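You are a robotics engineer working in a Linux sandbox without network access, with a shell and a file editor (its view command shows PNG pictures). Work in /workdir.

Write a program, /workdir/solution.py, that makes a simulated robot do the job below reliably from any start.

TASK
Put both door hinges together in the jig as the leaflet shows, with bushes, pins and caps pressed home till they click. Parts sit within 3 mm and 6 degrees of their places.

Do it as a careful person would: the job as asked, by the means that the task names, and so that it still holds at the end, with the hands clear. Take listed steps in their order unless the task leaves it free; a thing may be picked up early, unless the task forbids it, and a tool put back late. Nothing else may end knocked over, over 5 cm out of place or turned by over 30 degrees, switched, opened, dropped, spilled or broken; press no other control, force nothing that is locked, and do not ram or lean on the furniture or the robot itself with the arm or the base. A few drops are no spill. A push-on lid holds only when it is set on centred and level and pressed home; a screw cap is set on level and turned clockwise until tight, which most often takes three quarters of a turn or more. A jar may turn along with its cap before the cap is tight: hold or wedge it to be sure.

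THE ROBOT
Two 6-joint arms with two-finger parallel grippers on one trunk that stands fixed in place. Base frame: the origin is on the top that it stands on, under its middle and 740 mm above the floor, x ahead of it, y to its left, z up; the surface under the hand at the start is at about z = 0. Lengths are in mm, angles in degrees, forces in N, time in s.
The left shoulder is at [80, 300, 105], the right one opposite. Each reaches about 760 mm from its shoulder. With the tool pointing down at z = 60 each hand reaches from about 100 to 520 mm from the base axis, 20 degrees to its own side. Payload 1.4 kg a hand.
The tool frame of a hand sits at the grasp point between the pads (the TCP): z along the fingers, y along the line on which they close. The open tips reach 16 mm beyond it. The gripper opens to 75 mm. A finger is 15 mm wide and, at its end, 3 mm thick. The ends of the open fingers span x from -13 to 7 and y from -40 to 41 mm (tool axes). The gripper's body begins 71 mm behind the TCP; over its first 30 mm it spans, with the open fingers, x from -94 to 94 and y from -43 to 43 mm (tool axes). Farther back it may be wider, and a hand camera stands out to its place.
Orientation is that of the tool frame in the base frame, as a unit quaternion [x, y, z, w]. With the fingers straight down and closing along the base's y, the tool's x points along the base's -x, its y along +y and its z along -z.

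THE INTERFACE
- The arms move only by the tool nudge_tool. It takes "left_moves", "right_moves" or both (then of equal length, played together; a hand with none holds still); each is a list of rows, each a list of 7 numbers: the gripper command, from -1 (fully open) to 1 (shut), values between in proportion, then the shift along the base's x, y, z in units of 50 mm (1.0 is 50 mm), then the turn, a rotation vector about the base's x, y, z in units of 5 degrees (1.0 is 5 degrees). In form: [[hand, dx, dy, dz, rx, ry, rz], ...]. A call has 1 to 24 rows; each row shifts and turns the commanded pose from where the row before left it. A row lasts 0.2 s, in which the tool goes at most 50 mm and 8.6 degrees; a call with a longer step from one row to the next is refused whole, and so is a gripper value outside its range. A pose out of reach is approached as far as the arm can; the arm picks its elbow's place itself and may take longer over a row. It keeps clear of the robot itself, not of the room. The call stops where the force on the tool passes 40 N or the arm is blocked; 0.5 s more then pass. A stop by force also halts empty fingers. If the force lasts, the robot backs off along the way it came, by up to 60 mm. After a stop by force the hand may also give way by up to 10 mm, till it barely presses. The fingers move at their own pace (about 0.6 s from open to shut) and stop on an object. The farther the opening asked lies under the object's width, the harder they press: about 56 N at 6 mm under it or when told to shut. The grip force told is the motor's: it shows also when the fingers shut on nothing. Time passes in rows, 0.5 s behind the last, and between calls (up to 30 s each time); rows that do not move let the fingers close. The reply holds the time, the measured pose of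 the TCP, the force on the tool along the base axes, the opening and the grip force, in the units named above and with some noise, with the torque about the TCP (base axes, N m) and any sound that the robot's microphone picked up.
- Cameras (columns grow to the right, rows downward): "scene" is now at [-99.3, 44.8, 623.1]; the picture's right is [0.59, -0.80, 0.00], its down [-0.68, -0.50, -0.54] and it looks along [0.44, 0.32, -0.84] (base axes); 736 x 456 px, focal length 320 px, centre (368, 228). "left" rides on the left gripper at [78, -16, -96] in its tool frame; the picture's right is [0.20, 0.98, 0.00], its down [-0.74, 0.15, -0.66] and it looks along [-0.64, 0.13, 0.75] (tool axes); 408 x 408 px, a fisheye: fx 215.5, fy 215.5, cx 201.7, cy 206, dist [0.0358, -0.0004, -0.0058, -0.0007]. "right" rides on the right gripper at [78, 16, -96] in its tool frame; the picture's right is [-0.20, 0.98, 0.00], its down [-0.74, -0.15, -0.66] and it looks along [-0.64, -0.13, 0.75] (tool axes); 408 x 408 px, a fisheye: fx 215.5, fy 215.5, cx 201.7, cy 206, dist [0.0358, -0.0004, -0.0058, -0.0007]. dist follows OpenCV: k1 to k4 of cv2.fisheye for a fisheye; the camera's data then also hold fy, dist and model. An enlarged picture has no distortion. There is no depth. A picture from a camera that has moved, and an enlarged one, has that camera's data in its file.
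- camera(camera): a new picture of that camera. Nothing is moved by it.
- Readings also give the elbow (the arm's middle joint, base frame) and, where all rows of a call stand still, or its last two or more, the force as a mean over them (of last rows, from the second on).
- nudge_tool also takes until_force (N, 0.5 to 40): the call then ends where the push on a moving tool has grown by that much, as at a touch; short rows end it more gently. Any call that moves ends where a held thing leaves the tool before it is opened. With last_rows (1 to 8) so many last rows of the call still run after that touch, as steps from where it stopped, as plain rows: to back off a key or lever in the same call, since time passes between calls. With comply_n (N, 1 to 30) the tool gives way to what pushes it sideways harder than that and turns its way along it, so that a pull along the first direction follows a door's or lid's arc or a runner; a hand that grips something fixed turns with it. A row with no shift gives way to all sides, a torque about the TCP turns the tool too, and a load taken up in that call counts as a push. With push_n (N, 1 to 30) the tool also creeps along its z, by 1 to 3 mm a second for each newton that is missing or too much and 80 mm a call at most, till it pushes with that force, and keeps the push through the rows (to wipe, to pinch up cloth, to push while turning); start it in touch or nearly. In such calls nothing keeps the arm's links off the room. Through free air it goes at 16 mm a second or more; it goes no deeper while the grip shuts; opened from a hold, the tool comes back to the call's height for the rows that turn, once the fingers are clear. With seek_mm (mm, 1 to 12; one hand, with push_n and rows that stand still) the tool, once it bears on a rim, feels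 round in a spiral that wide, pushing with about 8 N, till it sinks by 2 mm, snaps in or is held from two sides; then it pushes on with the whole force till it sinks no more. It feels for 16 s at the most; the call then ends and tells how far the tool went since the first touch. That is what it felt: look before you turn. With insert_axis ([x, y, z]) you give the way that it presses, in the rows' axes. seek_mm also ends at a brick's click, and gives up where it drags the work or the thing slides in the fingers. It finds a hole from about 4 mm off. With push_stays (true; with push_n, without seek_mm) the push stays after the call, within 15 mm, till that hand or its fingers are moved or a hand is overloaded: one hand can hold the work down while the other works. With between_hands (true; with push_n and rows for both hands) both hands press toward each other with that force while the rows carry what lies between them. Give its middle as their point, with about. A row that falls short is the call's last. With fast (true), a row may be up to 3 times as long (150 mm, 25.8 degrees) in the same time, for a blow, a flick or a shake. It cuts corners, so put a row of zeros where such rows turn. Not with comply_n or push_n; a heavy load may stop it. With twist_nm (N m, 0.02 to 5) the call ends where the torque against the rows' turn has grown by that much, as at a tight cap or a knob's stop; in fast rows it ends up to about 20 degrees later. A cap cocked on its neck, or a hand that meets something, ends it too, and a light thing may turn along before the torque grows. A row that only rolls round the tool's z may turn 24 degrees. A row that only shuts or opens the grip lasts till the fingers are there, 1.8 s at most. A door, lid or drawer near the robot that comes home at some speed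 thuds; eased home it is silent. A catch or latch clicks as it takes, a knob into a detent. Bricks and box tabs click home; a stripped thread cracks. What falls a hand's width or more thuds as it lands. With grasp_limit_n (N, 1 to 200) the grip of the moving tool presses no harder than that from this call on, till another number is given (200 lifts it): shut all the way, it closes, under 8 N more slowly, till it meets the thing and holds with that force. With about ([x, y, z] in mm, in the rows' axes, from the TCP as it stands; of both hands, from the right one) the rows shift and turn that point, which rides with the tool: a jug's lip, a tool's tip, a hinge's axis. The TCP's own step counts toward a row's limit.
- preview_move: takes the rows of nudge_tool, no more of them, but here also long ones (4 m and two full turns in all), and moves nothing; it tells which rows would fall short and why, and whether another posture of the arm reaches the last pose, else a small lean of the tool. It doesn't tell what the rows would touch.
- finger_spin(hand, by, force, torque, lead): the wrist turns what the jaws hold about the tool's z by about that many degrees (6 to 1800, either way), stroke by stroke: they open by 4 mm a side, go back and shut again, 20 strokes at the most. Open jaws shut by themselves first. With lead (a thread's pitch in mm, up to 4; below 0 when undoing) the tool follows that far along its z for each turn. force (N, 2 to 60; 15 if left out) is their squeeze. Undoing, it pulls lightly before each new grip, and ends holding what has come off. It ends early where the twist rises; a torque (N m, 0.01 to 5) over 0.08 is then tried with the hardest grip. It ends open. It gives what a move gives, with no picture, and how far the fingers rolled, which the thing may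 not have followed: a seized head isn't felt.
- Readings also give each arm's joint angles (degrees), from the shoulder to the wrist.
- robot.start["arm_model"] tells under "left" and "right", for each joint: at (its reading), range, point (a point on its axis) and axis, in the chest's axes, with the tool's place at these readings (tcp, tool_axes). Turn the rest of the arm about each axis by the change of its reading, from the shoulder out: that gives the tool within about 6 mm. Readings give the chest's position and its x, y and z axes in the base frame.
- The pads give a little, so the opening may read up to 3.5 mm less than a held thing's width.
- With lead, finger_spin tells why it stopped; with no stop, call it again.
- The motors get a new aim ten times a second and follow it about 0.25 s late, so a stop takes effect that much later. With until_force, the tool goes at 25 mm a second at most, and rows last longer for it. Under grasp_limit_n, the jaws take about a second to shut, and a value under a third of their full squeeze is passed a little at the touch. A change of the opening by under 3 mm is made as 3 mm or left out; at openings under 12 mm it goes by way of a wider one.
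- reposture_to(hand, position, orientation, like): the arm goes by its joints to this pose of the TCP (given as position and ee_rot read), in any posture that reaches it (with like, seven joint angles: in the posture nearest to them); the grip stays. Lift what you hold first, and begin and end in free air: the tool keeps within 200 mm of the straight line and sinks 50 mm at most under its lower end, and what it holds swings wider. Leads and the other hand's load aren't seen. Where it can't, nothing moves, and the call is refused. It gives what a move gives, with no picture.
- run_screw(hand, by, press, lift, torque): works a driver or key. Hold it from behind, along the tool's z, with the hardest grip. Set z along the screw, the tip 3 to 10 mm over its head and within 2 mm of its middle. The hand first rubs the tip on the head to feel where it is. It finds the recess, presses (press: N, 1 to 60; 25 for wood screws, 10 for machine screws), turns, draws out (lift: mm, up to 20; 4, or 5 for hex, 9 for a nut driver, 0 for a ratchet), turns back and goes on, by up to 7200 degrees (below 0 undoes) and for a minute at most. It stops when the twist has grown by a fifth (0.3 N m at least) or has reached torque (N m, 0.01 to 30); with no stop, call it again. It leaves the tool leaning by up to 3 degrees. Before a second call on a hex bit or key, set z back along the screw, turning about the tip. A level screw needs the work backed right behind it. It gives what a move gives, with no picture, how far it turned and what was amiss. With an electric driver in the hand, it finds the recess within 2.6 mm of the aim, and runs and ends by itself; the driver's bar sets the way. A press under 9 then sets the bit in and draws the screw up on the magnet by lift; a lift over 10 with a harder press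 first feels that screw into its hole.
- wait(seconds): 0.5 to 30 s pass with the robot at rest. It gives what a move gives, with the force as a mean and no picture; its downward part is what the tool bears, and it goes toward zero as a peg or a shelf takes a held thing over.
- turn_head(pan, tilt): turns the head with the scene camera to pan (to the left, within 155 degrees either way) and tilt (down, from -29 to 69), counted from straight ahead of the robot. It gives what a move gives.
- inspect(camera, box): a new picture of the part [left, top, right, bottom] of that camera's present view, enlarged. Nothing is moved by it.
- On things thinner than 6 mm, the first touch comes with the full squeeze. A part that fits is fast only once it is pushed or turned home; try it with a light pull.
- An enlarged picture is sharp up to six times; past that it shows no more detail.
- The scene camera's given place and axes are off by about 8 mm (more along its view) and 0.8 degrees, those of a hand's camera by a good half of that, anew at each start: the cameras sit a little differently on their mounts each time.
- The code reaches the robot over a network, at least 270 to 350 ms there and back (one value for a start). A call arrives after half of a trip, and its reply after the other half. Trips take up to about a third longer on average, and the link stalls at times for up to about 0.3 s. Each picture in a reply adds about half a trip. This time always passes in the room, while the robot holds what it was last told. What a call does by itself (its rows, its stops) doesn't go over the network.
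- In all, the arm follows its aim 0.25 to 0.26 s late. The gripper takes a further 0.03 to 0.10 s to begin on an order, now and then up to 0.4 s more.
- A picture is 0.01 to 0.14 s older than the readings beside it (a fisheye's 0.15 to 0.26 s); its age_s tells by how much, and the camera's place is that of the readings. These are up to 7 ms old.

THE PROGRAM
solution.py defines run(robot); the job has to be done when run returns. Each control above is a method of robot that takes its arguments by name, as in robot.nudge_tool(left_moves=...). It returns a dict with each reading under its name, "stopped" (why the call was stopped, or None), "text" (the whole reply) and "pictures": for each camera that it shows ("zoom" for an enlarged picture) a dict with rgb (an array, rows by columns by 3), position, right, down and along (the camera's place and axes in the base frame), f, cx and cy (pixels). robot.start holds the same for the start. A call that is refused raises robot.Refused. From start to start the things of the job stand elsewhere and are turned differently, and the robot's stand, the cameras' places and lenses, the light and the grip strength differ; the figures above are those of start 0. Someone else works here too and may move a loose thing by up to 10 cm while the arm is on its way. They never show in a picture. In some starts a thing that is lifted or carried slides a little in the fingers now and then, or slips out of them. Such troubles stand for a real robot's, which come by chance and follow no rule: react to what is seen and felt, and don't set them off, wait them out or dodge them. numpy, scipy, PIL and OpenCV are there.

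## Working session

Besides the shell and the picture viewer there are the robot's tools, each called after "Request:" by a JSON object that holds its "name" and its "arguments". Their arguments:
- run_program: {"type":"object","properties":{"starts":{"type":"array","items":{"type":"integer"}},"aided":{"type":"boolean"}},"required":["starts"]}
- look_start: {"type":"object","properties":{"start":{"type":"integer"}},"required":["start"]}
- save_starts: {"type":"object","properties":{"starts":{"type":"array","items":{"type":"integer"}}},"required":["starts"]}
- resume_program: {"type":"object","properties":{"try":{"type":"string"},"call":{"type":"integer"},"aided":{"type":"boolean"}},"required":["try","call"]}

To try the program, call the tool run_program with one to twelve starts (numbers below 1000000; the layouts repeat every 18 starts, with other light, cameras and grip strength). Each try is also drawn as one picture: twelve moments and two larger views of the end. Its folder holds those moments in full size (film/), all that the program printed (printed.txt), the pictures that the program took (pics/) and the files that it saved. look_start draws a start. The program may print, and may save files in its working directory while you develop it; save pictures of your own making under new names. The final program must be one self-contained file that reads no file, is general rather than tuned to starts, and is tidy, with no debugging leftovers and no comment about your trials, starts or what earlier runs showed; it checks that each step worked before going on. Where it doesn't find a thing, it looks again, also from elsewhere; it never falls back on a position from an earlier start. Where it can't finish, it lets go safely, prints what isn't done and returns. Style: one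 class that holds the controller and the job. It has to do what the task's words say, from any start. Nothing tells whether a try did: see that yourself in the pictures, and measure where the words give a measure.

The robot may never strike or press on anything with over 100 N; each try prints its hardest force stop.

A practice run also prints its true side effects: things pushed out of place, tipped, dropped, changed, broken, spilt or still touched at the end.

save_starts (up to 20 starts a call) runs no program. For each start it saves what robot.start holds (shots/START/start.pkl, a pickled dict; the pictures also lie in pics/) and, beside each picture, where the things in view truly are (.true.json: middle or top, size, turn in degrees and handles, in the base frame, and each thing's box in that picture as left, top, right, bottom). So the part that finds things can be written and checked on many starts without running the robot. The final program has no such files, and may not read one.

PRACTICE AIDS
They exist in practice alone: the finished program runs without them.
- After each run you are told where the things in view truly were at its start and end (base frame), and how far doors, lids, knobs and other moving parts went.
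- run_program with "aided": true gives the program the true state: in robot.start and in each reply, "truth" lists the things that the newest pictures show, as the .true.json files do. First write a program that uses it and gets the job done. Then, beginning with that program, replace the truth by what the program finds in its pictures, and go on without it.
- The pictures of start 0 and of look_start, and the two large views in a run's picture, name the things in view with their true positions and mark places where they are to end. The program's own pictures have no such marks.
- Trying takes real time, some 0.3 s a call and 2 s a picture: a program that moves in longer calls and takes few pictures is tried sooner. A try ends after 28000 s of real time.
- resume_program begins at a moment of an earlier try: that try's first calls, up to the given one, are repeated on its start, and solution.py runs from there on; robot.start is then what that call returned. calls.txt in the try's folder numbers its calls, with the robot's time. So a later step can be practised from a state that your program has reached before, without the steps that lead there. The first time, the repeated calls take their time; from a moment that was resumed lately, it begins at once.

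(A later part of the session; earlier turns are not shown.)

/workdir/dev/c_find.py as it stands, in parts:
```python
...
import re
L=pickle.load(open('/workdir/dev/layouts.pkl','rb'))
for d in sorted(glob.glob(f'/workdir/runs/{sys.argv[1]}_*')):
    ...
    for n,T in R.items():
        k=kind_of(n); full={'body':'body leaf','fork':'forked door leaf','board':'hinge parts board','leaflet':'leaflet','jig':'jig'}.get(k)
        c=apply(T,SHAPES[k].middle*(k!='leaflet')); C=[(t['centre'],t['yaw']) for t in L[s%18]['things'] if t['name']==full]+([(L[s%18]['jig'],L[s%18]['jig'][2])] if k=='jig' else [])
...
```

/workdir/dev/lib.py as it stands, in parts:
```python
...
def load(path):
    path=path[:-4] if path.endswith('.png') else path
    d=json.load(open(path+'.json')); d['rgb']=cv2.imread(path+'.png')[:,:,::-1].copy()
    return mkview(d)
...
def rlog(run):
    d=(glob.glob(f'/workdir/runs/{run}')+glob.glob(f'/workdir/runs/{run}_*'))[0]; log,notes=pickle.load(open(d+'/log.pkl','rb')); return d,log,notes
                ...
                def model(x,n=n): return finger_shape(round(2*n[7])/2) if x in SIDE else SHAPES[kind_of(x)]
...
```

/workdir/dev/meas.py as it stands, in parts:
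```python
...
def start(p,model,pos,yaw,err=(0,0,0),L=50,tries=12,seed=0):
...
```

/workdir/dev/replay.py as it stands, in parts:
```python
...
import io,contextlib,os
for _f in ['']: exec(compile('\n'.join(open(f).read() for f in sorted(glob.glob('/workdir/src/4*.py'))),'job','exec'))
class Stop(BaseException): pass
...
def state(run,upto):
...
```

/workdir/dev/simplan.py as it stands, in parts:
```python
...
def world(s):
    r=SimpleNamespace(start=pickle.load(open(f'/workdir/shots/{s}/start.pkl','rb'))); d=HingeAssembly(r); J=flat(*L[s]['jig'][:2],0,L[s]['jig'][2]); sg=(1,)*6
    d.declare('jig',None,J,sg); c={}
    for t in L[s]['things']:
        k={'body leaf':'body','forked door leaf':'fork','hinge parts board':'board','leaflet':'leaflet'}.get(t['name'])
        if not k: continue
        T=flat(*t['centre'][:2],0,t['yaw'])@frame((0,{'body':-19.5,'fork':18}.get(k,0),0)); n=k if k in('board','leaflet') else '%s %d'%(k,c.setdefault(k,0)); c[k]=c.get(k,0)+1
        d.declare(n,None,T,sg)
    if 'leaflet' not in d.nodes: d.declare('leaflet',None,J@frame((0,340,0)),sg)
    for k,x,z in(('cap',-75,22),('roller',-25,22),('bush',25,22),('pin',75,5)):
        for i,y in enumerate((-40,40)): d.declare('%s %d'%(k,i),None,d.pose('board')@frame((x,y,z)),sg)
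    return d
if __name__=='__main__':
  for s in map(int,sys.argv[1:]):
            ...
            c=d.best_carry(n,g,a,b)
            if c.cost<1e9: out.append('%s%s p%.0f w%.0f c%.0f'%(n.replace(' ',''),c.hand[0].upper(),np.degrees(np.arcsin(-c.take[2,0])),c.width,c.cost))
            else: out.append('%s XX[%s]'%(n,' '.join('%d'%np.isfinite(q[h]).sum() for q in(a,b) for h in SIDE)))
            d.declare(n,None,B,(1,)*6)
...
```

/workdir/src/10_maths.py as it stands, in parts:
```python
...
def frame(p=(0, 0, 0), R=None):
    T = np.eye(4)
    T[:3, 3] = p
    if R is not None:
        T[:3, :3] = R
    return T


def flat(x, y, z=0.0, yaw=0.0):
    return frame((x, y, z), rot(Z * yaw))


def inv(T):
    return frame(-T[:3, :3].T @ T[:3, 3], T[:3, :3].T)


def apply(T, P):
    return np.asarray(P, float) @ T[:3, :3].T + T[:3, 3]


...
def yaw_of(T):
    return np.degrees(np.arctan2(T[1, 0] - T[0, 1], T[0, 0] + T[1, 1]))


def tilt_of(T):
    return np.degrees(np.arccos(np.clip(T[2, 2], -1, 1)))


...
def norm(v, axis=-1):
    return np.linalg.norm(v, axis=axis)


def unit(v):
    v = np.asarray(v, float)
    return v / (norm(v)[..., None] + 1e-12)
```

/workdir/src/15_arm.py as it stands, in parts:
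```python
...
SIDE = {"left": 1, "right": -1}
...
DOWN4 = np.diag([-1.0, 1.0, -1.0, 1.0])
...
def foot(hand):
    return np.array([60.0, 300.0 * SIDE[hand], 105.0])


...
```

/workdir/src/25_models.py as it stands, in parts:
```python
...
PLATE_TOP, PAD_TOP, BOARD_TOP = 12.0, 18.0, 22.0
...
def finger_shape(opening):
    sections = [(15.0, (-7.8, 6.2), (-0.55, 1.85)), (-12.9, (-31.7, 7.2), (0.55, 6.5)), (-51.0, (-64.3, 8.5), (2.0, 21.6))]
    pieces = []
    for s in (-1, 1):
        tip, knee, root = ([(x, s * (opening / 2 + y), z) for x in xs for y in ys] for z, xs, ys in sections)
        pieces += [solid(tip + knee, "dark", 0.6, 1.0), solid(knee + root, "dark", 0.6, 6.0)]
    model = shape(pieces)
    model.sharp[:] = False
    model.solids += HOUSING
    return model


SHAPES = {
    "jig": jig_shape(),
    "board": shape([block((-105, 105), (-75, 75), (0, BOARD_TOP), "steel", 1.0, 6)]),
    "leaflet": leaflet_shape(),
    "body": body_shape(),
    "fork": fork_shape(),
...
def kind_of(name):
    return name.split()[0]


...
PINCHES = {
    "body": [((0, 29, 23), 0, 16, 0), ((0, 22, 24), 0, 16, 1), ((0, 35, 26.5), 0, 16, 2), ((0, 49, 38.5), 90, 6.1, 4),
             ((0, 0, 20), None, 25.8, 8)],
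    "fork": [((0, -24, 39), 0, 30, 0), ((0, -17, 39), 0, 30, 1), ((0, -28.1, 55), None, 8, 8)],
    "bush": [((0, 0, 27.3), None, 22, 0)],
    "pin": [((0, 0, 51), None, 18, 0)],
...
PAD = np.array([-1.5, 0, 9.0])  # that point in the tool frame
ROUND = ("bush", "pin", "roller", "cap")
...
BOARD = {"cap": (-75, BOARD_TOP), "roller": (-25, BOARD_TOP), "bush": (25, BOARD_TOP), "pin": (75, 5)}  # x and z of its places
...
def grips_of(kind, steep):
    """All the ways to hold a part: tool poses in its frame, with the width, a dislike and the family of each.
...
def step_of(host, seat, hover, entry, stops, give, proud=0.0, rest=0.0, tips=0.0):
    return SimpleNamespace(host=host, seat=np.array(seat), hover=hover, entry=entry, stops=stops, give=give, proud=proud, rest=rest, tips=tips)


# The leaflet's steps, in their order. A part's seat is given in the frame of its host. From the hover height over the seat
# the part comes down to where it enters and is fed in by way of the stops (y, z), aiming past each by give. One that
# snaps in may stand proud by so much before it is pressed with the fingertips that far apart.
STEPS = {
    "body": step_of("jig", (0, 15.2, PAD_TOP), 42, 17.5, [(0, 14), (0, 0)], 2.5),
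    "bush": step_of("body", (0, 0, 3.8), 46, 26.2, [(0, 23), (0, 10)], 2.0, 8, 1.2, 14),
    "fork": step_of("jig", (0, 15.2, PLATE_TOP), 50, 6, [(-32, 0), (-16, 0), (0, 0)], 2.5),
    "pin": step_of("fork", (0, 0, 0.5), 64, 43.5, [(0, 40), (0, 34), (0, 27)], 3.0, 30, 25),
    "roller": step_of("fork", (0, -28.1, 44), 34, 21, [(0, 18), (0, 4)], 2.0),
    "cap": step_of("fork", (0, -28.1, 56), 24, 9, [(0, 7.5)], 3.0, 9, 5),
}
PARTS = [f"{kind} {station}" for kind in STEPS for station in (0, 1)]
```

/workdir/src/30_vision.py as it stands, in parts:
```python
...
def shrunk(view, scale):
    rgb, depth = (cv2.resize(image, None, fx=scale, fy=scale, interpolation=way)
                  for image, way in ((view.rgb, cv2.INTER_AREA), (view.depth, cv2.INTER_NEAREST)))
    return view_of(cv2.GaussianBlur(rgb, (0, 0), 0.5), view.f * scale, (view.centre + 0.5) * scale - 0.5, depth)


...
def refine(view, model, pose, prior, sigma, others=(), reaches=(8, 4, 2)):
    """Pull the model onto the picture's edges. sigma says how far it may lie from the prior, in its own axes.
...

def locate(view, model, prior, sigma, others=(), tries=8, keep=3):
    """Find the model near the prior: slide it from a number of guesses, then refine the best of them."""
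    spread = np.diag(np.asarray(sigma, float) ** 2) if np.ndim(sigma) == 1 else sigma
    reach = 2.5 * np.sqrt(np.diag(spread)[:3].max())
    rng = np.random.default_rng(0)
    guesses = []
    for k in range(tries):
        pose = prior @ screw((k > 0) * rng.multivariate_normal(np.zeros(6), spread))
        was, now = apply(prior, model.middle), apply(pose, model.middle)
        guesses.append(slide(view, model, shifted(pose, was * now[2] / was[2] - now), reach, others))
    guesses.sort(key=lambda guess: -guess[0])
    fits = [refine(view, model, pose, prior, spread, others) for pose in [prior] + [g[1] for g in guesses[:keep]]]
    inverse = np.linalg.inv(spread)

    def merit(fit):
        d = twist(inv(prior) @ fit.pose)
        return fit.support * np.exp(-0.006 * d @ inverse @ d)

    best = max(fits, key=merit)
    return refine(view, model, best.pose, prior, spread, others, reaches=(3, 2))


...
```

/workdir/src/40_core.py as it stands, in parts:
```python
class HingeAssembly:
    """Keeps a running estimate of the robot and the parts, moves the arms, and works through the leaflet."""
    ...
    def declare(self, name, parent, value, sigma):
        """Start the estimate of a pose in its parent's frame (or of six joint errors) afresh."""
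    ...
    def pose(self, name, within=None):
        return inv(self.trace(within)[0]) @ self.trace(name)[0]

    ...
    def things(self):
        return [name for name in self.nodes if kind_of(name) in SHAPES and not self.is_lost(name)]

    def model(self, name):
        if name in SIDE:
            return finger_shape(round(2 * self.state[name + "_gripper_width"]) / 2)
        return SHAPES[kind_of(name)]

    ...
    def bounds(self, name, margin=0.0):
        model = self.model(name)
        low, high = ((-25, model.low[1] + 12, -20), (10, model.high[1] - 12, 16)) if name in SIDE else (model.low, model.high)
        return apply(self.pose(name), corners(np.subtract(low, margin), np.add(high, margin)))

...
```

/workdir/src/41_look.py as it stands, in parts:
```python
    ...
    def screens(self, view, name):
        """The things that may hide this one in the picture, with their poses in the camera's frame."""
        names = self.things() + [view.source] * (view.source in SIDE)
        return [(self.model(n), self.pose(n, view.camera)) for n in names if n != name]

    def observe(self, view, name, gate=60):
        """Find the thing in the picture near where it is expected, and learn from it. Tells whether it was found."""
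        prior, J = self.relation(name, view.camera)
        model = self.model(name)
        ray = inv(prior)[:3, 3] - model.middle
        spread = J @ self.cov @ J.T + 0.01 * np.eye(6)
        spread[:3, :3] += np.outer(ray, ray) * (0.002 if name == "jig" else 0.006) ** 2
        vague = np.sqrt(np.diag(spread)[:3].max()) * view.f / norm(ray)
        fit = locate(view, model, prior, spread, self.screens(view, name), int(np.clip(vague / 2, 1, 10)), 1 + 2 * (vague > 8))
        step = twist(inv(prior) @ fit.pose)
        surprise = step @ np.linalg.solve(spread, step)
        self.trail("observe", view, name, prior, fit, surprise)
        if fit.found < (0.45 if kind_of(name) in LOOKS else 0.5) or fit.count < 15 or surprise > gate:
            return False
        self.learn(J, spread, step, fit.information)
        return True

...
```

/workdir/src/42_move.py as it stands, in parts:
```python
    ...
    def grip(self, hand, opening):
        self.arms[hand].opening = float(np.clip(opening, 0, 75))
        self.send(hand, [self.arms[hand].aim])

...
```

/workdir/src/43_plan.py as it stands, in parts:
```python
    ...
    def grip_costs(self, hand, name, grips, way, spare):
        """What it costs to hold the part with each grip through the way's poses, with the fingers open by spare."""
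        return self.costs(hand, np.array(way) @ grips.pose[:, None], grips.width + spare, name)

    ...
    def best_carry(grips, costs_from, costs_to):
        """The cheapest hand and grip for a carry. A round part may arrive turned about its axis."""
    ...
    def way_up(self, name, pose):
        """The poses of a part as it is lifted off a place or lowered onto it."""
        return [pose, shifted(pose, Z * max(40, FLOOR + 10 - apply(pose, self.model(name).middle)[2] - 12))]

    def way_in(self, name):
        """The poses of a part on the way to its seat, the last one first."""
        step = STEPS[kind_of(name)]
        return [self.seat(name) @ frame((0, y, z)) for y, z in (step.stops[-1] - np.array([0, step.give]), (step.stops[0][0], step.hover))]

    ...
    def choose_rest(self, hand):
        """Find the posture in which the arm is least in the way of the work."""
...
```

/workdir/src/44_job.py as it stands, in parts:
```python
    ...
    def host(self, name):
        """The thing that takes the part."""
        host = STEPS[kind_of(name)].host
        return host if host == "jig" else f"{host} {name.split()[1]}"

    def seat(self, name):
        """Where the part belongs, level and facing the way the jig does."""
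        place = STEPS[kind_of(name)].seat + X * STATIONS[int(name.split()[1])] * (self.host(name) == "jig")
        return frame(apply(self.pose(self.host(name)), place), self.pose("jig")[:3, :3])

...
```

```bash
cd /workdir; python3 - <<'E'
s=open('src/25_models.py').read()
s=s.replace("(-0.55, 1.85)), (-12.9, (-31.7, 7.2), (0.55, 6.5)), (-51.0, (-64.3, 8.5), (2.0, 21.6))]","(-0.3, 2.1)), (-12.9, (-31.7, 7.2), (0.8, 6.75)), (-51.0, (-64.3, 8.5), (2.25, 21.85))]")
open('src/25_models.py','w').write(s)
s=open('src/40_core.py').read()
s=s.replace('finger_shape(round(2 * self.state[name + "_gripper_width"]) / 2)','finger_shape(round(self.state[name + "_gripper_width"], 1))')
open('src/40_core.py','w').write(s)
E
sed -n '/^#96 DONE/,/^#165/p' runs/023_start4/log.txt | grep -v 'settle' | cut -c1-140 | head -60
```

```text
#96 DONE body 1 142.6
#96 pick bush 0 right 5.293677295124843 22 [ 0. -5.  0.]
   #99 see bush 0    found 0.64 n  94 surprise  4.8 [ 2.07 -9.23 -0.28 -0.64  0.48 -0.57]
   #101 see bush 0    found 0.70 n 113 surprise  8.6 [-0.32  0.01  1.05 -0.54 -0.85  0.44]
   #101 see right     found 0.83 n  70 surprise  6.5 [ 1.71  0.19 -1.1   0.03  0.04 -0.03]
#104 gripped 20.9 [-1.28  0.34  1.29  0.23  0.18 -0.18]
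   #107 see bush 0    found 0.71 n  99 surprise  4.3 [ 0.39 -0.45  0.26  0.17 -0.25 -1.57]
   #110 see jig       found 0.72 n 222 surprise  1.3 [-1.58  0.39 -0.31  0.07  0.26 -0.02]
   #110 see body 0    found 0.63 n 194 surprise  8.6 [ 0.1   0.32 -0.93 -0.48  0.01  0.26]
   #110 see bush 0    found 0.54 n 100 surprise  1.2 [-0.01 -0.14 -0.04  0.06  0.01 -0.15]
#110 off seat [ 0.44 -0.61 47.7 ] 0.09944177900946174 in hand [ 1.79 -0.4  34.47 -0.1   4.95  1.85]
   #115 see jig       found 0.68 n 203 surprise  3.0 [-1.32  0.43  0.13  0.19  0.27 -0.09]
   #115 see body 0    found 0.64 n 171 surprise  3.6 [ 0.07  0.19 -0.05 -0.15  0.02  0.21]
   #115 see bush 0    found 0.60 n  99 surprise  8.9 [-1.43  0.21  2.03  0.17 -0.34 -0.12]
#115 off seat [ 1.1   0.04 28.99] 0.16719219519647643 in hand [ 2.02 -0.32 33.85 -0.19  4.63  1.98]
   #118 see jig       found 0.68 n 211 surprise  9.7 [-1.25  0.68  0.29  0.23  0.2   0.07]
   #118 see body 0    found 0.62 n 171 surprise  2.1 [-0.02 -0.1   0.13 -0.09 -0.03  0.18]
   #118 see bush 0    found 0.58 n  99 surprise  3.9 [-1.12  0.12  1.41  0.02  0.2   0.07]
#118 off seat [ 0.44 -0.48 29.26] 0.2802060235474244 in hand [ 2.3  -0.29 33.46 -0.2   4.82  1.92]
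#119 feed 1.2 lag 3.1 [0.92 1.28 3.06] [0.9, 1.0, 5.8]
#120 feed 2.4 lag 2.9 [0.34 1.42 2.88] [-0.5, -2.5, 1.4]
#121 feed 3.6 lag 3.2 [0.36 1.55 3.19] [-0.8, -2.9, 1.5]
#122 feed 0 lag 2.8 [0.12 1.5  2.81] [0.1, -3.1, 2.1]
   #126 see jig       found 0.69 n 208 surprise  1.0 [-0.21 -0.06 -0.33  0.07  0.02 -0.03]
   #126 see body 0    found 0.63 n 166 surprise  0.5 [-0.07 -0.02 -0.   -0.05  0.01 -0.05]
   #126 see bush 0    found 0.54 n 100 surprise  1.4 [-0.58  0.04  0.71 -0.02 -0.03  1.1 ]
#126 off seat [-0.14 -0.28 29.76] 0.07937586739084766 in hand [ 2.41 -0.29 33.28 -0.23  4.79  0.84]
#127 feed 1.2 lag -2.3 [ 0.08  0.67 -2.27] [0.4, 1.2, 1.1]
#128 feed 1.2 lag 1.7 [0.13 1.08 1.68] [-0.1, 1.6, 5.7]
#129 feed 2.4 lag 1.9 [0.39 1.21 1.89] [-1.6, -3.2, 2.1]
#130 feed 3.6 lag 1.7 [-0.39  1.44  1.66] [0.9, -1.7, 1.5]
#131 feed 0 lag 1.6 [0.11 1.19 1.64] [-0.6, -4.0, 2.0]
   #135 see jig       found 0.69 n 210 surprise  3.0 [-0.98  0.85 -0.37  0.21  0.16  0.21]
   #135 see body 0    found 0.65 n 167 surprise  3.2 [-0.21 -0.18 -0.05 -0.03  0.03 -0.05]
   #135 see bush 0    found 0.60 n  99 surprise  2.8 [-0.67  0.13  1.    0.08 -0.3   0.03]
#135 off seat [ 1.7  -0.13 30.58] 0.1896497600651947 in hand [ 2.44 -0.26 33.07 -0.26  4.51  0.81]
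   #137 see jig       found 0.70 n 207 surprise  1.3 [ 0.11 -0.14  0.07  0.01  0.04 -0.12]
   #137 see body 0    found 0.64 n 168 surprise  4.6 [-0.08 -0.08  0.22 -0.07  0.01 -0.24]
   #137 see bush 0    found 0.60 n 100 surprise  1.8 [-0.69  0.09  0.88 -0.02 -0.09  0.7 ]
#137 off seat [-0.17 -0.33 29.02] 0.07264607106850737 in hand [ 2.54 -0.25 32.88 -0.28  4.42  0.12]
#138 feed 1.2 lag -1.2 [-0.01  0.72 -1.19] [0.0, 0.5, 1.3]
#139 feed 1.2 lag 2.0 [0.16 1.07 2.  ] [0.7, 2.0, 5.3]
#140 feed 2.4 lag 1.9 [-0.13  1.2   1.94] [-0.5, -1.3, 1.9]
#141 feed 3.6 lag 2.0 [-0.36  1.2   1.96] [-0.2, -2.9, 3.1]
#142 feed 0 lag 2.2 [-0.29  1.53  2.16] [-0.8, -3.0, 1.8]
   #146 see jig       found 0.69 n 206 surprise  3.4 [-1.75  1.01 -0.1   0.25  0.3  -0.16]
   #146 see body 0    found 0.64 n 160 surprise  4.8 [-0.2  -0.28  0.3  -0.03  0.05 -0.17]
   #146 see bush 0    found 0.62 n 100 surprise  2.0 [-0.68  0.12  0.86  0.06 -0.1  -0.24]
#146 off seat [ 1.45 -0.72 28.39] 0.24585001339881868 in hand [ 2.64 -0.24 32.73 -0.29  4.33  0.37]
   #149 see jig       found 0.72 n 200 surprise  3.6 [ 0.76 -0.18 -0.49 -0.02 -0.15  0.04]
   #149 see body 0    found 0.62 n 160 surprise  5.5 [-0.12 -0.16 -0.11  0.03 -0.01 -0.2 ]
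   #149 see bush 0    found 0.59 n 100 surprise  0.5 [-0.35  0.04  0.35 -0.04  0.15  0.23]
#149 off seat [-0.3   0.24 29.76] 0.041424444571338835 in hand [ 2.75 -0.24 32.66 -0.28  4.48  0.15]
#150 feed 1.2 lag 4.2 [1.8  2.   4.16] [1.5, 1.3, 7.8]
#151 feed 2.4 lag 3.9 [1.11 2.33 3.89] [-0.5, -2.0, 2.6]
#152 feed 3.6 lag 3.9 [0.77 2.4  3.86] [-1.7, -3.0, 2.8]
#153 feed 0 lag 4.0 [0.98 2.78 4.02] [-0.7, -3.7, 2.8]
#155 !! bush 0 the bush 0 doesn't go in
   #157 see bush 0    found 0.55 n 101 surprise  1.2 [ 0.52 -0.08 -0.75  0.01  0.03  0.05]
   #160 see jig       found 0.75 n 310 surprise  6.7 [ 0.39  1.85 -0.41  0.2   0.16  0.13]
```

```bash
cd /workdir; sed -n '/^#125 DONE/,/^#195/p' runs/023_start8/log.txt | grep -v 'settle\| see ' | cut -c1-140 | head -50
```

```text
#125 DONE bush 0 182.0
#125 pick bush 1 right 13.845201788009533 22 [-13.08   3.5  149.5 ]
#134 gripped 20.7 [ 0.93 -0.27  0.41  0.04 -0.24 -0.11]
#140 off seat [ 0.64  4.62 44.71] 0.753278899034421 in hand [ -4.51  -0.41  34.69 -13.17  -3.74 149.2 ]
#144 off seat [-0.17  0.75 28.96] 0.07167564245976321 in hand [ -4.4   -0.41  34.61 -13.07  -3.75 148.79]
#145 feed 1.2 lag -1.7 [-0.33 -0.02 -1.7 ] [0.8, 1.4, 1.8]
#146 feed 1.2 lag -0.1 [-0.85 -0.09 -0.14] [-0.7, 0.0, 3.5]
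#150 rests bush 1 True [ 0.12 -0.49  1.46] 1.7678026702651108
#155 press 10 [-1.76 -1.37  2.52] [2.0, 0.2, 3.9] None
#156 press 18 [-1.21 -1.71  1.62] [2.1, 0.3, 8.0] None
#157 press 24 [-0.88 -1.88  1.12] [1.9, 0.4, 9.2] None
#158 press 28 [-0.61 -1.88  0.62] [0.7, 1.0, 12.9] None
#159 press 31 [-0.77 -2.04  0.34] [2.9, 1.2, 16.7] None
#160 press 33 [-0.77 -2.12  0.33] [4.7, 1.7, 17.5] None
#161 press 35 [-0.84 -2.67  0.29] [3.9, 4.4, 16.8] None
#162 press 35 [-0.83 -2.64  0.19] [4.2, 2.8, 18.3] None
#165 rests bush 1 True [-0.91  0.59 -0.16] 2.5922552241802896
#170 press 10 [-0.77 -0.59  2.04] [2.1, 0.4, 4.4] None
#171 press 18 [-0.15 -0.94  0.83] [2.4, -0.2, 10.4] None
#172 press 24 [ 0.02 -1.23  0.43] [4.4, 2.2, 14.4] None
#173 press 28 [ 0.31 -1.54  0.34] [3.4, 1.6, 15.4] None
#174 press 31 [ 0.21 -1.45  0.34] [4.1, 1.8, 16.0] None
#175 press 33 [ 0.29 -1.48  0.23] [3.9, 1.2, 17.0] None
#176 press 35 [ 0.38 -1.87  0.24] [4.3, 0.6, 16.9] None
#177 press 35 [ 0.13 -2.17 -0.12] [3.8, 4.1, 18.7] None
#180 rests bush 1 True [-1.39  0.21  1.45] 3.2368048830742873
#185 press 10 [-0.54 -0.6   2.11] [-0.5, 1.0, 3.3] None
#186 press 18 [-0.58 -0.85  1.21] [2.5, -0.1, 7.8] None
#187 press 24 [-0.02 -1.16  0.7 ] [2.1, 1.4, 9.2] None
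#188 press 28 [ 0.09 -1.16  0.41] [3.5, 1.5, 11.4] None
#189 press 31 [-0.01 -1.08 -0.18] [1.9, 2.6, 13.9] None
#190 press 33 [-0.29 -1.14 -0.38] [3.6, 3.7, 15.5] None
#191 press 35 [-0.24 -1.16 -0.48] [4.4, 2.4, 16.3] None
#192 press 35 [-0.25 -1.05 -0.47] [3.6, 2.3, 16.7] None
#195 rests bush 1 True [-1.19  0.65  0.86] 3.1902145898143894
```

```bash
cd /workdir; python3 - <<'E'
import glob,re
for d in sorted(glob.glob('runs/02[123]_*')):
    L=open(d+'/log.txt').read().splitlines(); out=[]; part=''; prev=None; fe=[]
    for k,l in enumerate(L):
        if ' pick ' in l: part=l.split()[2]
        m=re.match(r'#\d+ press (\d+) \[(.*?)\] \[(.*?)\] (.*)',l)
        if m:
            f=float(m[3].split(',')[2])
            if m[4]!='None': out.append('%s%s:%.0f>%.0f'%(part[0:2],m[1],prev if m[1]!='10' else 0,f))
            prev=f
        m=re.match(r'#\d+ feed (\S+) lag (\S+)',l)
        if m:
            if m[1]=='1.2': fe.append([part[:2],'E' if 'off seat' in L[k-1] else '-'])
            fe[-1].append(m[2])
    print(d[5:],' '.join(out)); print('      ',' | '.join(' '.join(f) for f in fe if len(f)>3)[:330])
E
```

```text
021_start0 bu24:15>20 bu31:21>25 pi31:13>21 pi28:13>13 ca18:10>15 ca10:0>10
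       bo E 3.9 3.6 -0.4
021_start1 bu24:17>22 bu24:20>23
       bu E 2.4 2.4 2.3 2.3 | bu E 2.5 2.2 2.0 2.0 | fo E 5.6 5.6 5.6 5.4 | fo E 5.9 5.7 5.6 5.6 | fo E 5.9 5.6 6.1 5.6 | fo E 5.6 5.6 5.3 5.4 | fo E 5.9 5.7 5.7 5.7 | fo E 5.9 6.0 5.8 6.0 | fo E 6.0 5.7 5.6 5.9 | fo E 6.1 6.2 5.7 5.8 | fo E 6.1 5.8 5.9 6.0 | fo E 6.1 5.7 5.7 5.6 | fo E 6.0 6.0 6.2 6.1 | fo E 6.0 6.3 6.0 6.0 | fo E 6.2
022_start1 bu24:16>21 bu24:17>22 pi24:12>20 pi28:13>18 ca10:0>10 ca18:9>15
       bo - 1.9 2.6 1.0
022_start2 
       bo - 1.2 1.5 1.4 1.2 | bo - 1.3 1.6 1.4 1.1 | bo - 1.2 1.8 1.3 1.4 | bo E 3.9 -2.4 | bo E 1.9 -2.2
022_start3 
       
022_start4 bu24:16>20
       bo E 4.2 4.5 4.7 4.6
022_start5 bu28:18>22 bu28:20>21 pi28:12>12 pi28:13>12 ca18:11>16 ca18:9>17
       bo E 4.0 0.4
022_start6 bu24:18>22 bu28:20>22
       bo E 2.8 2.7 2.7 2.6 | bo E 1.2 -2.9 | bo E 1.5 -2.3
023_start10 bu31:21>23 bu28:19>22
       
023_start2 bu28:18>22 bu33:25>28 pi28:13>13 pi31:12>23 ca18:10>13 ca18:10>16
       bo E 4.0 -2.1 | bu E 1.3 -1.7
023_start3 bu28:19>22 bu31:21>22
       
023_start4 bu24:16>22 bu33:27>28 pi28:12>21 pi28:12>12 ca18:9>16
       bu E 3.1 2.9 3.2 2.8 | bu - 1.7 1.9 1.7 1.6 | bu - 2.0 1.9 2.0 2.2 | bu E 4.2 3.9 3.9 4.0 | bu - 1.7 1.7 1.5 1.5 | bu - 2.0 2.0 1.8 1.8 | bu - 1.5 1.8 1.4 1.3 | bu - 1.6 1.6 1.8 1.7 | bu - 1.4 1.1 1.2 1.0
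023_start6 bu24:17>20 bu28:19>22
       
023_start7 bu24:15>20 bu28:20>25 pi28:12>17 pi28:11>18 ca10:0>8 ca18:9>15
       fo - 2.0 -1.5 | fo - 4.9 4.0 2.1 0.2
023_start8 bu28:19>20
       bo E 2.2 -3.4
023_start9 
       bo - 1.4 2.0 1.5 1.4 | bo - 1.4 1.3 1.3 1.3 | bo - 1.4 1.4 1.7 1.4 | bo - 1.2 1.5 1.6 1.5 | bo - 1.3 1.8 1.7 1.7 | bo - 1.7 1.8 1.7 1.5 | bo - 1.7 1.6 1.4 1.5 | bo - 1.5 1.6 1.4 1.6 | bo - 1.6 2.0 1.9 1.9 | bo - 1.6 1.6 1.7 1.8 | bo - 1.4 1.9 1.8 1.8 | bo - 1.7 1.7 1.7 1.6 | bo - 1.5 1.6 1.6 1.8 | bo - 1.6 1.6 1.6 1.7 | bo - 1.6
```

```bash
cd /workdir/dev; sed -n 67,75p lib.py | cut -c1-250; cat > t.py <<'E'
from lib import *
import collections
np.set_printoptions(precision=1,suppress=True,linewidth=200)
R=collections.defaultdict(lambda:collections.defaultdict(list))
for d in sorted(glob.glob('/workdir/runs/02[123]_*')):
    _,log,notes=rlog(d.split('/')[-1])
    idx=[i for i,(n,k,r) in enumerate(log) if n in('inspect','camera') and 'refused' not in r]
    fs=dict(zip(idx,[f for f in sorted(glob.glob(d+'/pics/*.png'),key=lambda f:int(f.split('/')[-1].split('_')[0])) if not f.split('/')[-1].startswith('000')]))
    for n in notes:
        if n[1]=='observe' and kind_of(n[2]) in PINCHES and n[5]>.5 and n[8][0]!='s':
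            i=n[0]; h=n[8].split()[0]; k=kind_of(n[2]); held=n[7]<31 and log[i-1][2].get(h+'_grip_force',0)>20
            m=SHAPES[k]; P=apply(n[4],m.middle)
            tool=n[6][h]; held=held and norm(apply(tool,PAD)-P)<45
            if norm(P)>200: continue
            v=load(fs[i]); 
            if v.f>5.5*norm(P): v=shrunk(v,5*norm(P)/v.f)
            ray=unit(inv(n[4])[:3,3]-m.middle); S=np.diag([1.,1,1,.5,.5,.5]); S[:3,:3]+=100*np.outer(ray,ray)
            oth=[(finger_shape(round(n[7],1)) if x in SIDE else SHAPES[kind_of(x)],T) for x,T in n[6].items() if x!=n[2] and (x==h or x not in SIDE)]
            f=refine(v,m,n[4],n[4],S,oth,reaches=(4,3,2,2))
            R[k,held][d[-10:]].append(norm(apply(f.pose,m.middle))-norm(apply(n[3],m.middle)))
for key in sorted(R): print(key,np.array([np.median(v) for v in R[key].values()]),'%.1f'%np.mean([np.std(v) for v in R[key].values()]))
E
python3 t.py
```

```text
def observations(run):
    d,log,notes=rlog(run); idx=[i for i,(n,k,r) in enumerate(log) if n in('inspect','camera') and 'refused' not in r]
    fs=[f for f in sorted(glob.glob(d+'/pics/*.png'),key=lambda f:int(f.split('/')[-1].split('_')[0])) if not f.split('/')[-1].startswith('000')]
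    for i,f in zip(idx,fs):
        for n in notes:
            if n[0]==i and n[1]=='observe':
                def model(x,n=n): return finger_shape(round(2*n[7])/2) if x in SIDE else SHAPES[kind_of(x)]
                src=n[8].split()[0]
                yield SimpleNamespace(call=i,file=f,name=n[2],prior=n[3],pose=n[4],found=n[5],model=model(n[2]),cam=src,others=[(model(x),T) for x,T in n[6].items() if x!=n[2] and (x not in SIDE or x==src)])
('body', False) [ 0.5  0.7  0.9  1.9  0.8 -0.3  0.2  0.9  0.2  0.4  0.2 -0.4  0.3  0.8  0.5] 1.4
('body', np.True_) [ 0.3  0.7  0.9  0.3 -0.3  0.  -0.4  0.2 -0.3  0.4 -0.6 -0.1 -0.   0.4 -0. ] 0.6
('bush', False) [-1.1  0.2 -0.8 -2.8  0.2 -0.8 -0.2 -0.3 -1.3  0.4 -0.4  0.1 -1.1 -0.5] 1.5
('bush', np.True_) [ 0.8  0.3  0.9  1.1 -0.5  0.6  0.1 -0.2  1.  -0.6  1.7 -1.3 -1.6] 0.9
('cap', False) [2.2 1.8 1.3 0.6 1.5 1.4] 1.3
('cap', np.True_) [ 0.9  0.5  0.1 -0.2  0.2  0.5] 0.9
('fork', False) [ 0.6 -0.5  0.6  0.7  0.5 -0.9  1.   0.3 -0.4  0.7] 0.8
('fork', np.True_) [ 0.5 -0.4 -0.1  0.6 -0.4 -1.   1.  -0.2 -0.6  0.6] 0.4
('pin', False) [-2.2 -2.1 -3.5 -4.  -2.3 -3.6] 1.0
('pin', np.True_) [ 0.5  0.7 -0.2 -0.   0.4  0.2] 0.7
('roller', False) [ 0.1 -0.1 -1.5 -1.7 -0.2 -1.4] 1.0
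('roller', np.True_) [ 0.5 -0.1 -0.  -0.5  0.3 -0.1] 0.5
```

```bash
cd /workdir; python3 - <<'E'
s=open('src/30_vision.py').read()
s=s.replace('''    spread = np.diag(np.asarray(sigma, float) ** 2) if np.ndim(sigma) == 1 else sigma
    reach = 2.5 * np.sqrt(np.diag(spread)[:3].max())
    rng = np.random.default_rng(0)
    guesses = []
    for k in range(tries):''','''    ray = inv(prior)[:3, 3] - model.middle
    across = np.eye(3) - np.outer(unit(ray), unit(ray))
    reach = 2.5 * np.sqrt(0.8 + np.diag(across @ spread[:3, :3] @ across).max())
    pixels = reach * view.f / norm(ray)
    rng = np.random.default_rng(0)
    guesses = []
    for k in range(int(np.clip(pixels / 5, 1, 10))):''')
s=s.replace("def locate(view, model, prior, sigma, others=(), tries=8, keep=3):","def locate(view, model, prior, spread, others):")
s=s.replace("guesses[:keep]]","guesses[:1 + 2 * (pixels > 20)]]")
open('src/30_vision.py','w').write(s)
s=open('src/41_look.py').read()
s=s.replace('''(0.002 if name == "jig" else 0.006) ** 2
        vague = np.sqrt(np.diag(spread)[:3].max()) * view.f / norm(ray)
        fit = locate(view, model, prior, spread, self.screens(view, name), int(np.clip(vague / 2, 1, 10)), 1 + 2 * (vague > 8))''','''(0.002 if name == "jig" else 0.025 if kind_of(name) in ROUND else 0.006) ** 2
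        fit = locate(view, model, prior, spread, self.screens(view, name))''')
open('src/41_look.py','w').write(s)
s=open('src/25_models.py').read()
a=s.index("# The leaflet's steps"); b=s.index("PARTS =")
s=s[:a]+'''# The leaflet's steps, in their order. A part's seat is given in the frame of its host. From the hover height over the seat
# the part comes down to where it enters and is fed in by way of the stops (y, z, how far short it may stay), aiming past
# each by give. One that snaps in may stand proud by so much before it is pressed with the fingertips that far apart.
STEPS = {
    "body": step_of("jig", (0, 15.2, PAD_TOP), 42, 17.5, [(0, 13.5, 1.6), (0, 0, 3)], 2.5),
    "bush": step_of("body", (0, 0, 3.8), 46, 26.2, [(0, 22.5, 1.4), (0, 10, 5)], 2.0, 14, 1.2, 14),
    "fork": step_of("jig", (0, 15.2, PLATE_TOP), 50, 6, [(-32, 0, 2.2), (-16, 0, 3), (0, 0, 1.2)], 2.5),
    "pin": step_of("fork", (0, 0, 0.5), 64, 43.5, [(0, 40, 1.4), (0, 33.5, 1.6), (0, 27, 3)], 3.0, 30, 25),
    "roller": step_of("fork", (0, -28.1, 44), 34, 21, [(0, 17, 1.5), (0, 4, 5)], 2.0),
    "cap": step_of("fork", (0, -28.1, 56), 24, 9, [(0, 5, 1.8)], 2.5, 9, 3),
}
'''+s[b:]
open('src/25_models.py','w').write(s)
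s=open('src/43_plan.py').read()
s=s.replace('''        return [self.seat(name) @ frame((0, y, z)) for y, z in (step.stops[-1] - np.array([0, step.give]), (step.stops[0][0], step.hover))]''','''        (start, _, _), (y, z, _) = step.stops[0], step.stops[-1]
        return [self.seat(name) @ frame(place) for place in ((0, y, z - step.give), (0, start, z - step.give), (0, start, step.hover))]''')
open('src/43_plan.py','w').write(s)
E
cat > dev/feas.py <<'E'
from lib import *
exec(''.join(open(f).read()+'\n' for f in sorted(glob.glob('/workdir/src/4*.py'))))
L=pickle.load(open('/workdir/dev/layouts.pkl','rb'))
def world(s):
    r=SimpleNamespace(start=pickle.load(open(f'/workdir/shots/{s}/start.pkl','rb'))); d=HingeAssembly(r); J=flat(*L[s]['jig'][:2],0,L[s]['jig'][2]); sg=(1,)*6
    d.declare('jig',None,J,sg); c={}
    for t in L[s]['things']:
        k={'body leaf':'body','forked door leaf':'fork','hinge parts board':'board','leaflet':'leaflet'}.get(t['name'])
        if not k: continue
        T=flat(*t['centre'][:2],0,t['yaw'])@frame((0,{'body':-19.5,'fork':18}.get(k,0),0)); n=k if k in('board','leaflet') else '%s %d'%(k,c.setdefault(k,0)); c[k]=c.get(k,0)+1
        d.declare(n,None,T,sg)
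    if 'leaflet' not in d.nodes: d.declare('leaflet',None,J@frame((0,340,0)),sg)
    d.wall=np.r_[-J[:3,1],(d.bounds('leaflet')@J[:3,1]).max()]
    if 'board' in d.nodes:
      for k,(x,z) in BOARD.items():
        for i,y in enumerate((-40,40)): d.declare('%s %d'%(k,i),None,d.pose('board')@frame((x,y,z)),sg)
    for h in SIDE: d.choose_rest(h)
    return d
if __name__=='__main__':
  for s in map(int,sys.argv[1:]):
    d=world(s); out=[]; t=time.time()
    for n in PARTS:
        for steep in (False,True):
            g=grips_of(kind_of(n),steep)
            b={h:d.grip_costs(h,n,g,d.way_in(n),7) for h in SIDE}
            a={h:d.grip_costs(h,n,g,d.way_up(n,d.pose(n)),14) for h in SIDE} if n in d.nodes else {h:0*g.dislike for h in SIDE}
            c=d.best_carry(g,a,b)
            if c.cost<40: break
        if c.cost<1e9: out.append('%s%s p%.0f w%.0f c%.0f'%(n.replace(' ',''),c.hand[0].upper(),tilt_of(c.grip@DOWN4),c.width,c.cost))
        else: out.append('%s XX[%s]'%(n,' '.join('%d'%np.isfinite(q[h]).sum() for q in(a,b) for h in SIDE)))
        d.declare(n,None,d.seat(n),(1,)*6)
    print(s,'%.0fs'%(time.time()-t),' | '.join(out))
E
cd dev; python3 feas.py 3 6 8 10 & python3 feas.py 12 13 15 17; wait
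```

```text
3 3s body0R p0 w6 c9 | body1R p25 w6 c22 | bush0R p5 w22 c6 | bush1R p5 w22 c7 | fork0R p5 w30 c9 | fork1R p5 w8 c25 | pin0R p10 w18 c5 | pin1R p10 w18 c6 | roller0R p0 w24 c8 | roller1R p0 w24 c9 | cap0R p0 w16 c8 | cap1R p0 w16 c8
6 3s body0R p0 w6 c10 | body1R p0 w6 c14 | bush0R p5 w22 c6 | bush1R p10 w22 c7 | fork0R p0 w30 c8 | fork1R p0 w30 c8 | pin0R p10 w18 c5 | pin1R p15 w18 c6 | roller0R p0 w24 c7 | roller1R p0 w24 c8 | cap0R p0 w16 c8 | cap1R p0 w16 c8
8 3s body0R p20 w16 c10 | body1R p25 w6 c18 | bush0R p0 w22 c6 | bush 1 XX[0 136 4 0] | fork0R p0 w30 c6 | fork 1 XX[133 120 0 0] | pin0R p5 w18 c5 | pin 1 XX[0 139 23 0] | roller0R p0 w24 c8 | roller 1 XX[0 51 0 0] | cap0R p0 w16 c9 | cap 1 XX[0 17 0 0]
10 3s body0R p0 w6 c9 | body1R p0 w26 c17 | bush0R p5 w22 c6 | bush1R p5 w22 c6 | fork0R p10 w30 c9 | fork1L p35 w8 c25 | pin0R p10 w18 c5 | pin1R p10 w18 c5 | roller0R p0 w24 c7 | roller1R p0 w24 c8 | cap0R p0 w16 c8 | cap1R p0 w16 c8
12 3s body0L p0 w6 c10 | body1L p20 w16 c9 | bush0L p10 w22 c14 | bush1R p10 w22 c7 | fork 0 XX[104 0 0 0] | fork1L p0 w30 c7 | pin0R p35 w18 c18 | pin1R p15 w18 c6 | roller 0 XX[42 49 0 0] | roller1L p0 w24 c9 | cap 0 XX[17 17 0 3] | cap1L p0 w16 c8
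13 3s body0R p0 w6 c13 | body1R p25 w16 c12 | bush0R p5 w22 c8 | bush1R p5 w22 c6 | fork0R p5 w30 c5 | fork1R p5 w30 c4 | pin0R p15 w18 c7 | pin1R p15 w18 c6 | roller0R p0 w24 c8 | roller1R p0 w24 c7 | cap0R p0 w16 c8 | cap1R p0 w16 c8
15 3s body0L p20 w16 c9 | body1R p25 w6 c14 | bush0R p5 w22 c5 | bush1R p0 w22 c6 | fork0R p0 w30 c6 | fork1R p5 w30 c10 | pin0R p5 w18 c4 | pin1R p5 w18 c5 | roller0R p0 w24 c7 | roller1R p0 w24 c8 | cap0R p0 w16 c8 | cap1R p0 w16 c8
17 3s body0R p20 w16 c9 | body1R p20 w16 c9 | bush0R p10 w22 c7 | bush1R p15 w22 c8 | fork0R p0 w30 c7 | fork1R p15 w8 c22 | pin0R p15 w18 c6 | pin1R p20 w18 c7 | roller0R p0 w24 c8 | roller1R p0 w24 c8 | cap0R p0 w16 c8 | cap1R p0 w16 c8
```

View /workdir/runs/023_start8/film.png

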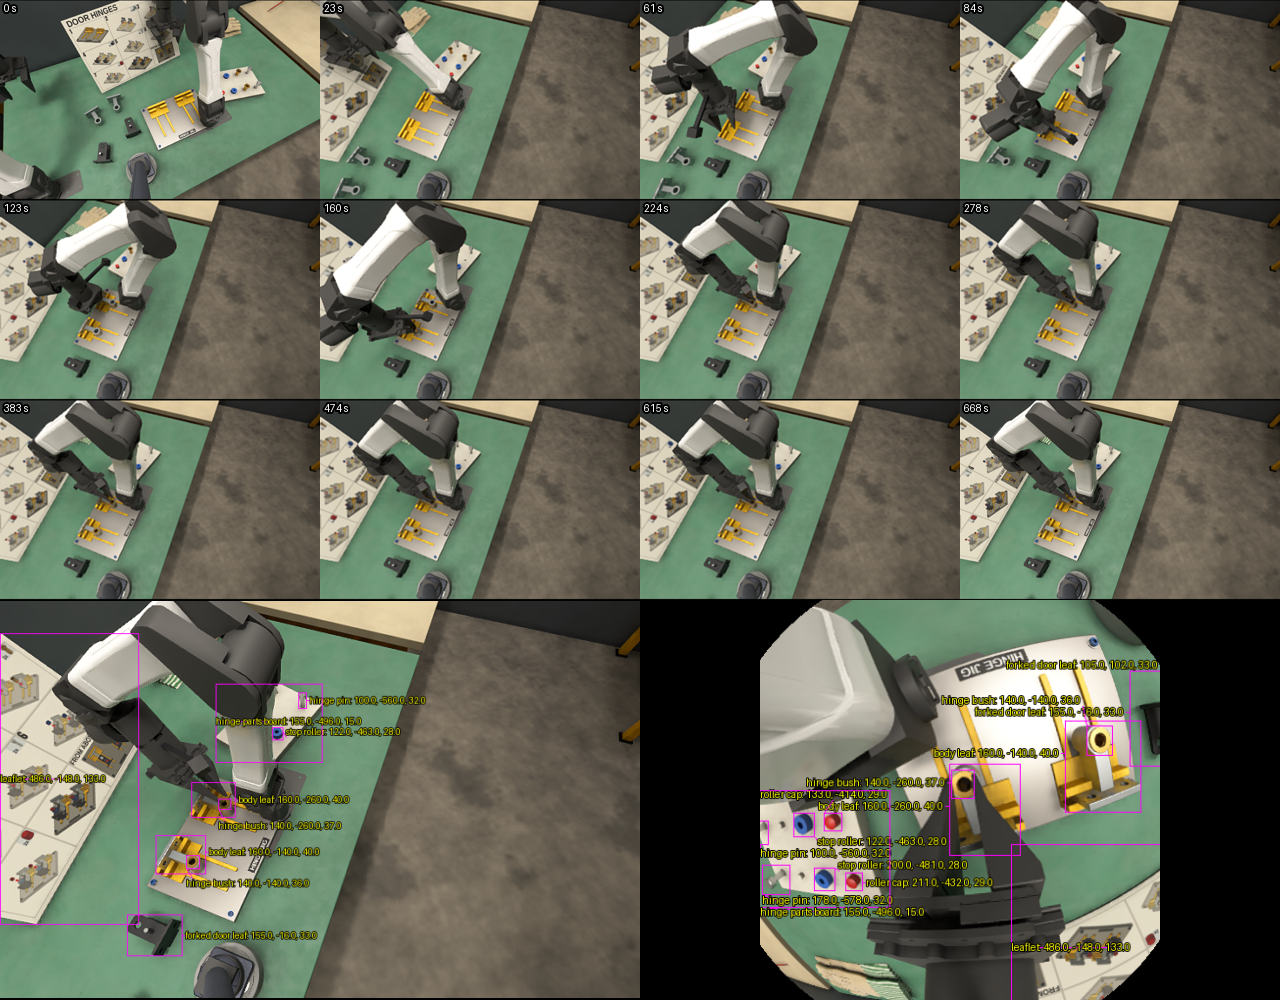

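```bash
cd /workdir/dev; cat > t.py <<'E'
from feas import *
np.set_printoptions(precision=0,suppress=True,linewidth=200)
for s in (3,10,8,12):
    d=world(s); J=d.pose('jig')
    print(s,'jig',J[:3,3],yaw_of(J),'feet in jig frame',[apply(inv(J),foot(h))[:2] for h in SIDE],'mast',apply(inv(J),[0,0,0])[:2],'leaflet',apply(inv(J),d.pose('leaflet')[:3,3])[:2], 'board',apply(inv(J),d.pose('board')[:3,3])[:2],[apply(inv(J),d.pose(n)[:3,3])[:2] for n in d.things() if kind_of(n) in('fork','body')])
E
python3 t.py
```

```text
3 jig [ 143. -199.    0.] -45.000000000000014 feet in jig frame [array([-412.,  294.]), array([  13., -130.])] mast [-242.   40.] leaflet [-64. 344.] board [332. -64.] [array([-170.,  131.]), array([-207., -132.]), array([-319.,  151.]), array([-341., -107.])]
10 jig [ 161. -187.    0.] -45.000000000000014 feet in jig frame [array([-416.,  273.]), array([   8., -151.])] mast [-246.   18.] leaflet [ 48. 318.] board [312. -40.] [array([-177.,  107.]), array([-241.,  -97.]), array([-297.,  147.]), array([-350.,  -61.])]
8 jig [ 113. -199.    0.] -87.0 feet in jig frame [array([-501.,  -27.]), array([ 98., -58.])] mast [-205. -102.] leaflet [-31. 375.] board [299.  26.] [array([-200.,  153.]), array([-179.,   69.]), array([-283.,  134.]), array([-294.,   24.])]
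12 jig [122. 185.   0.] -87.0 feet in jig frame [array([-118.,  -56.]), array([481., -87.])] mast [ 178. -132.] leaflet [-118.  362.] board [277. 100.] [array([-218.,  135.]), array([-251., -114.]), array([-318.,  105.]), array([-249.,   45.])]
```

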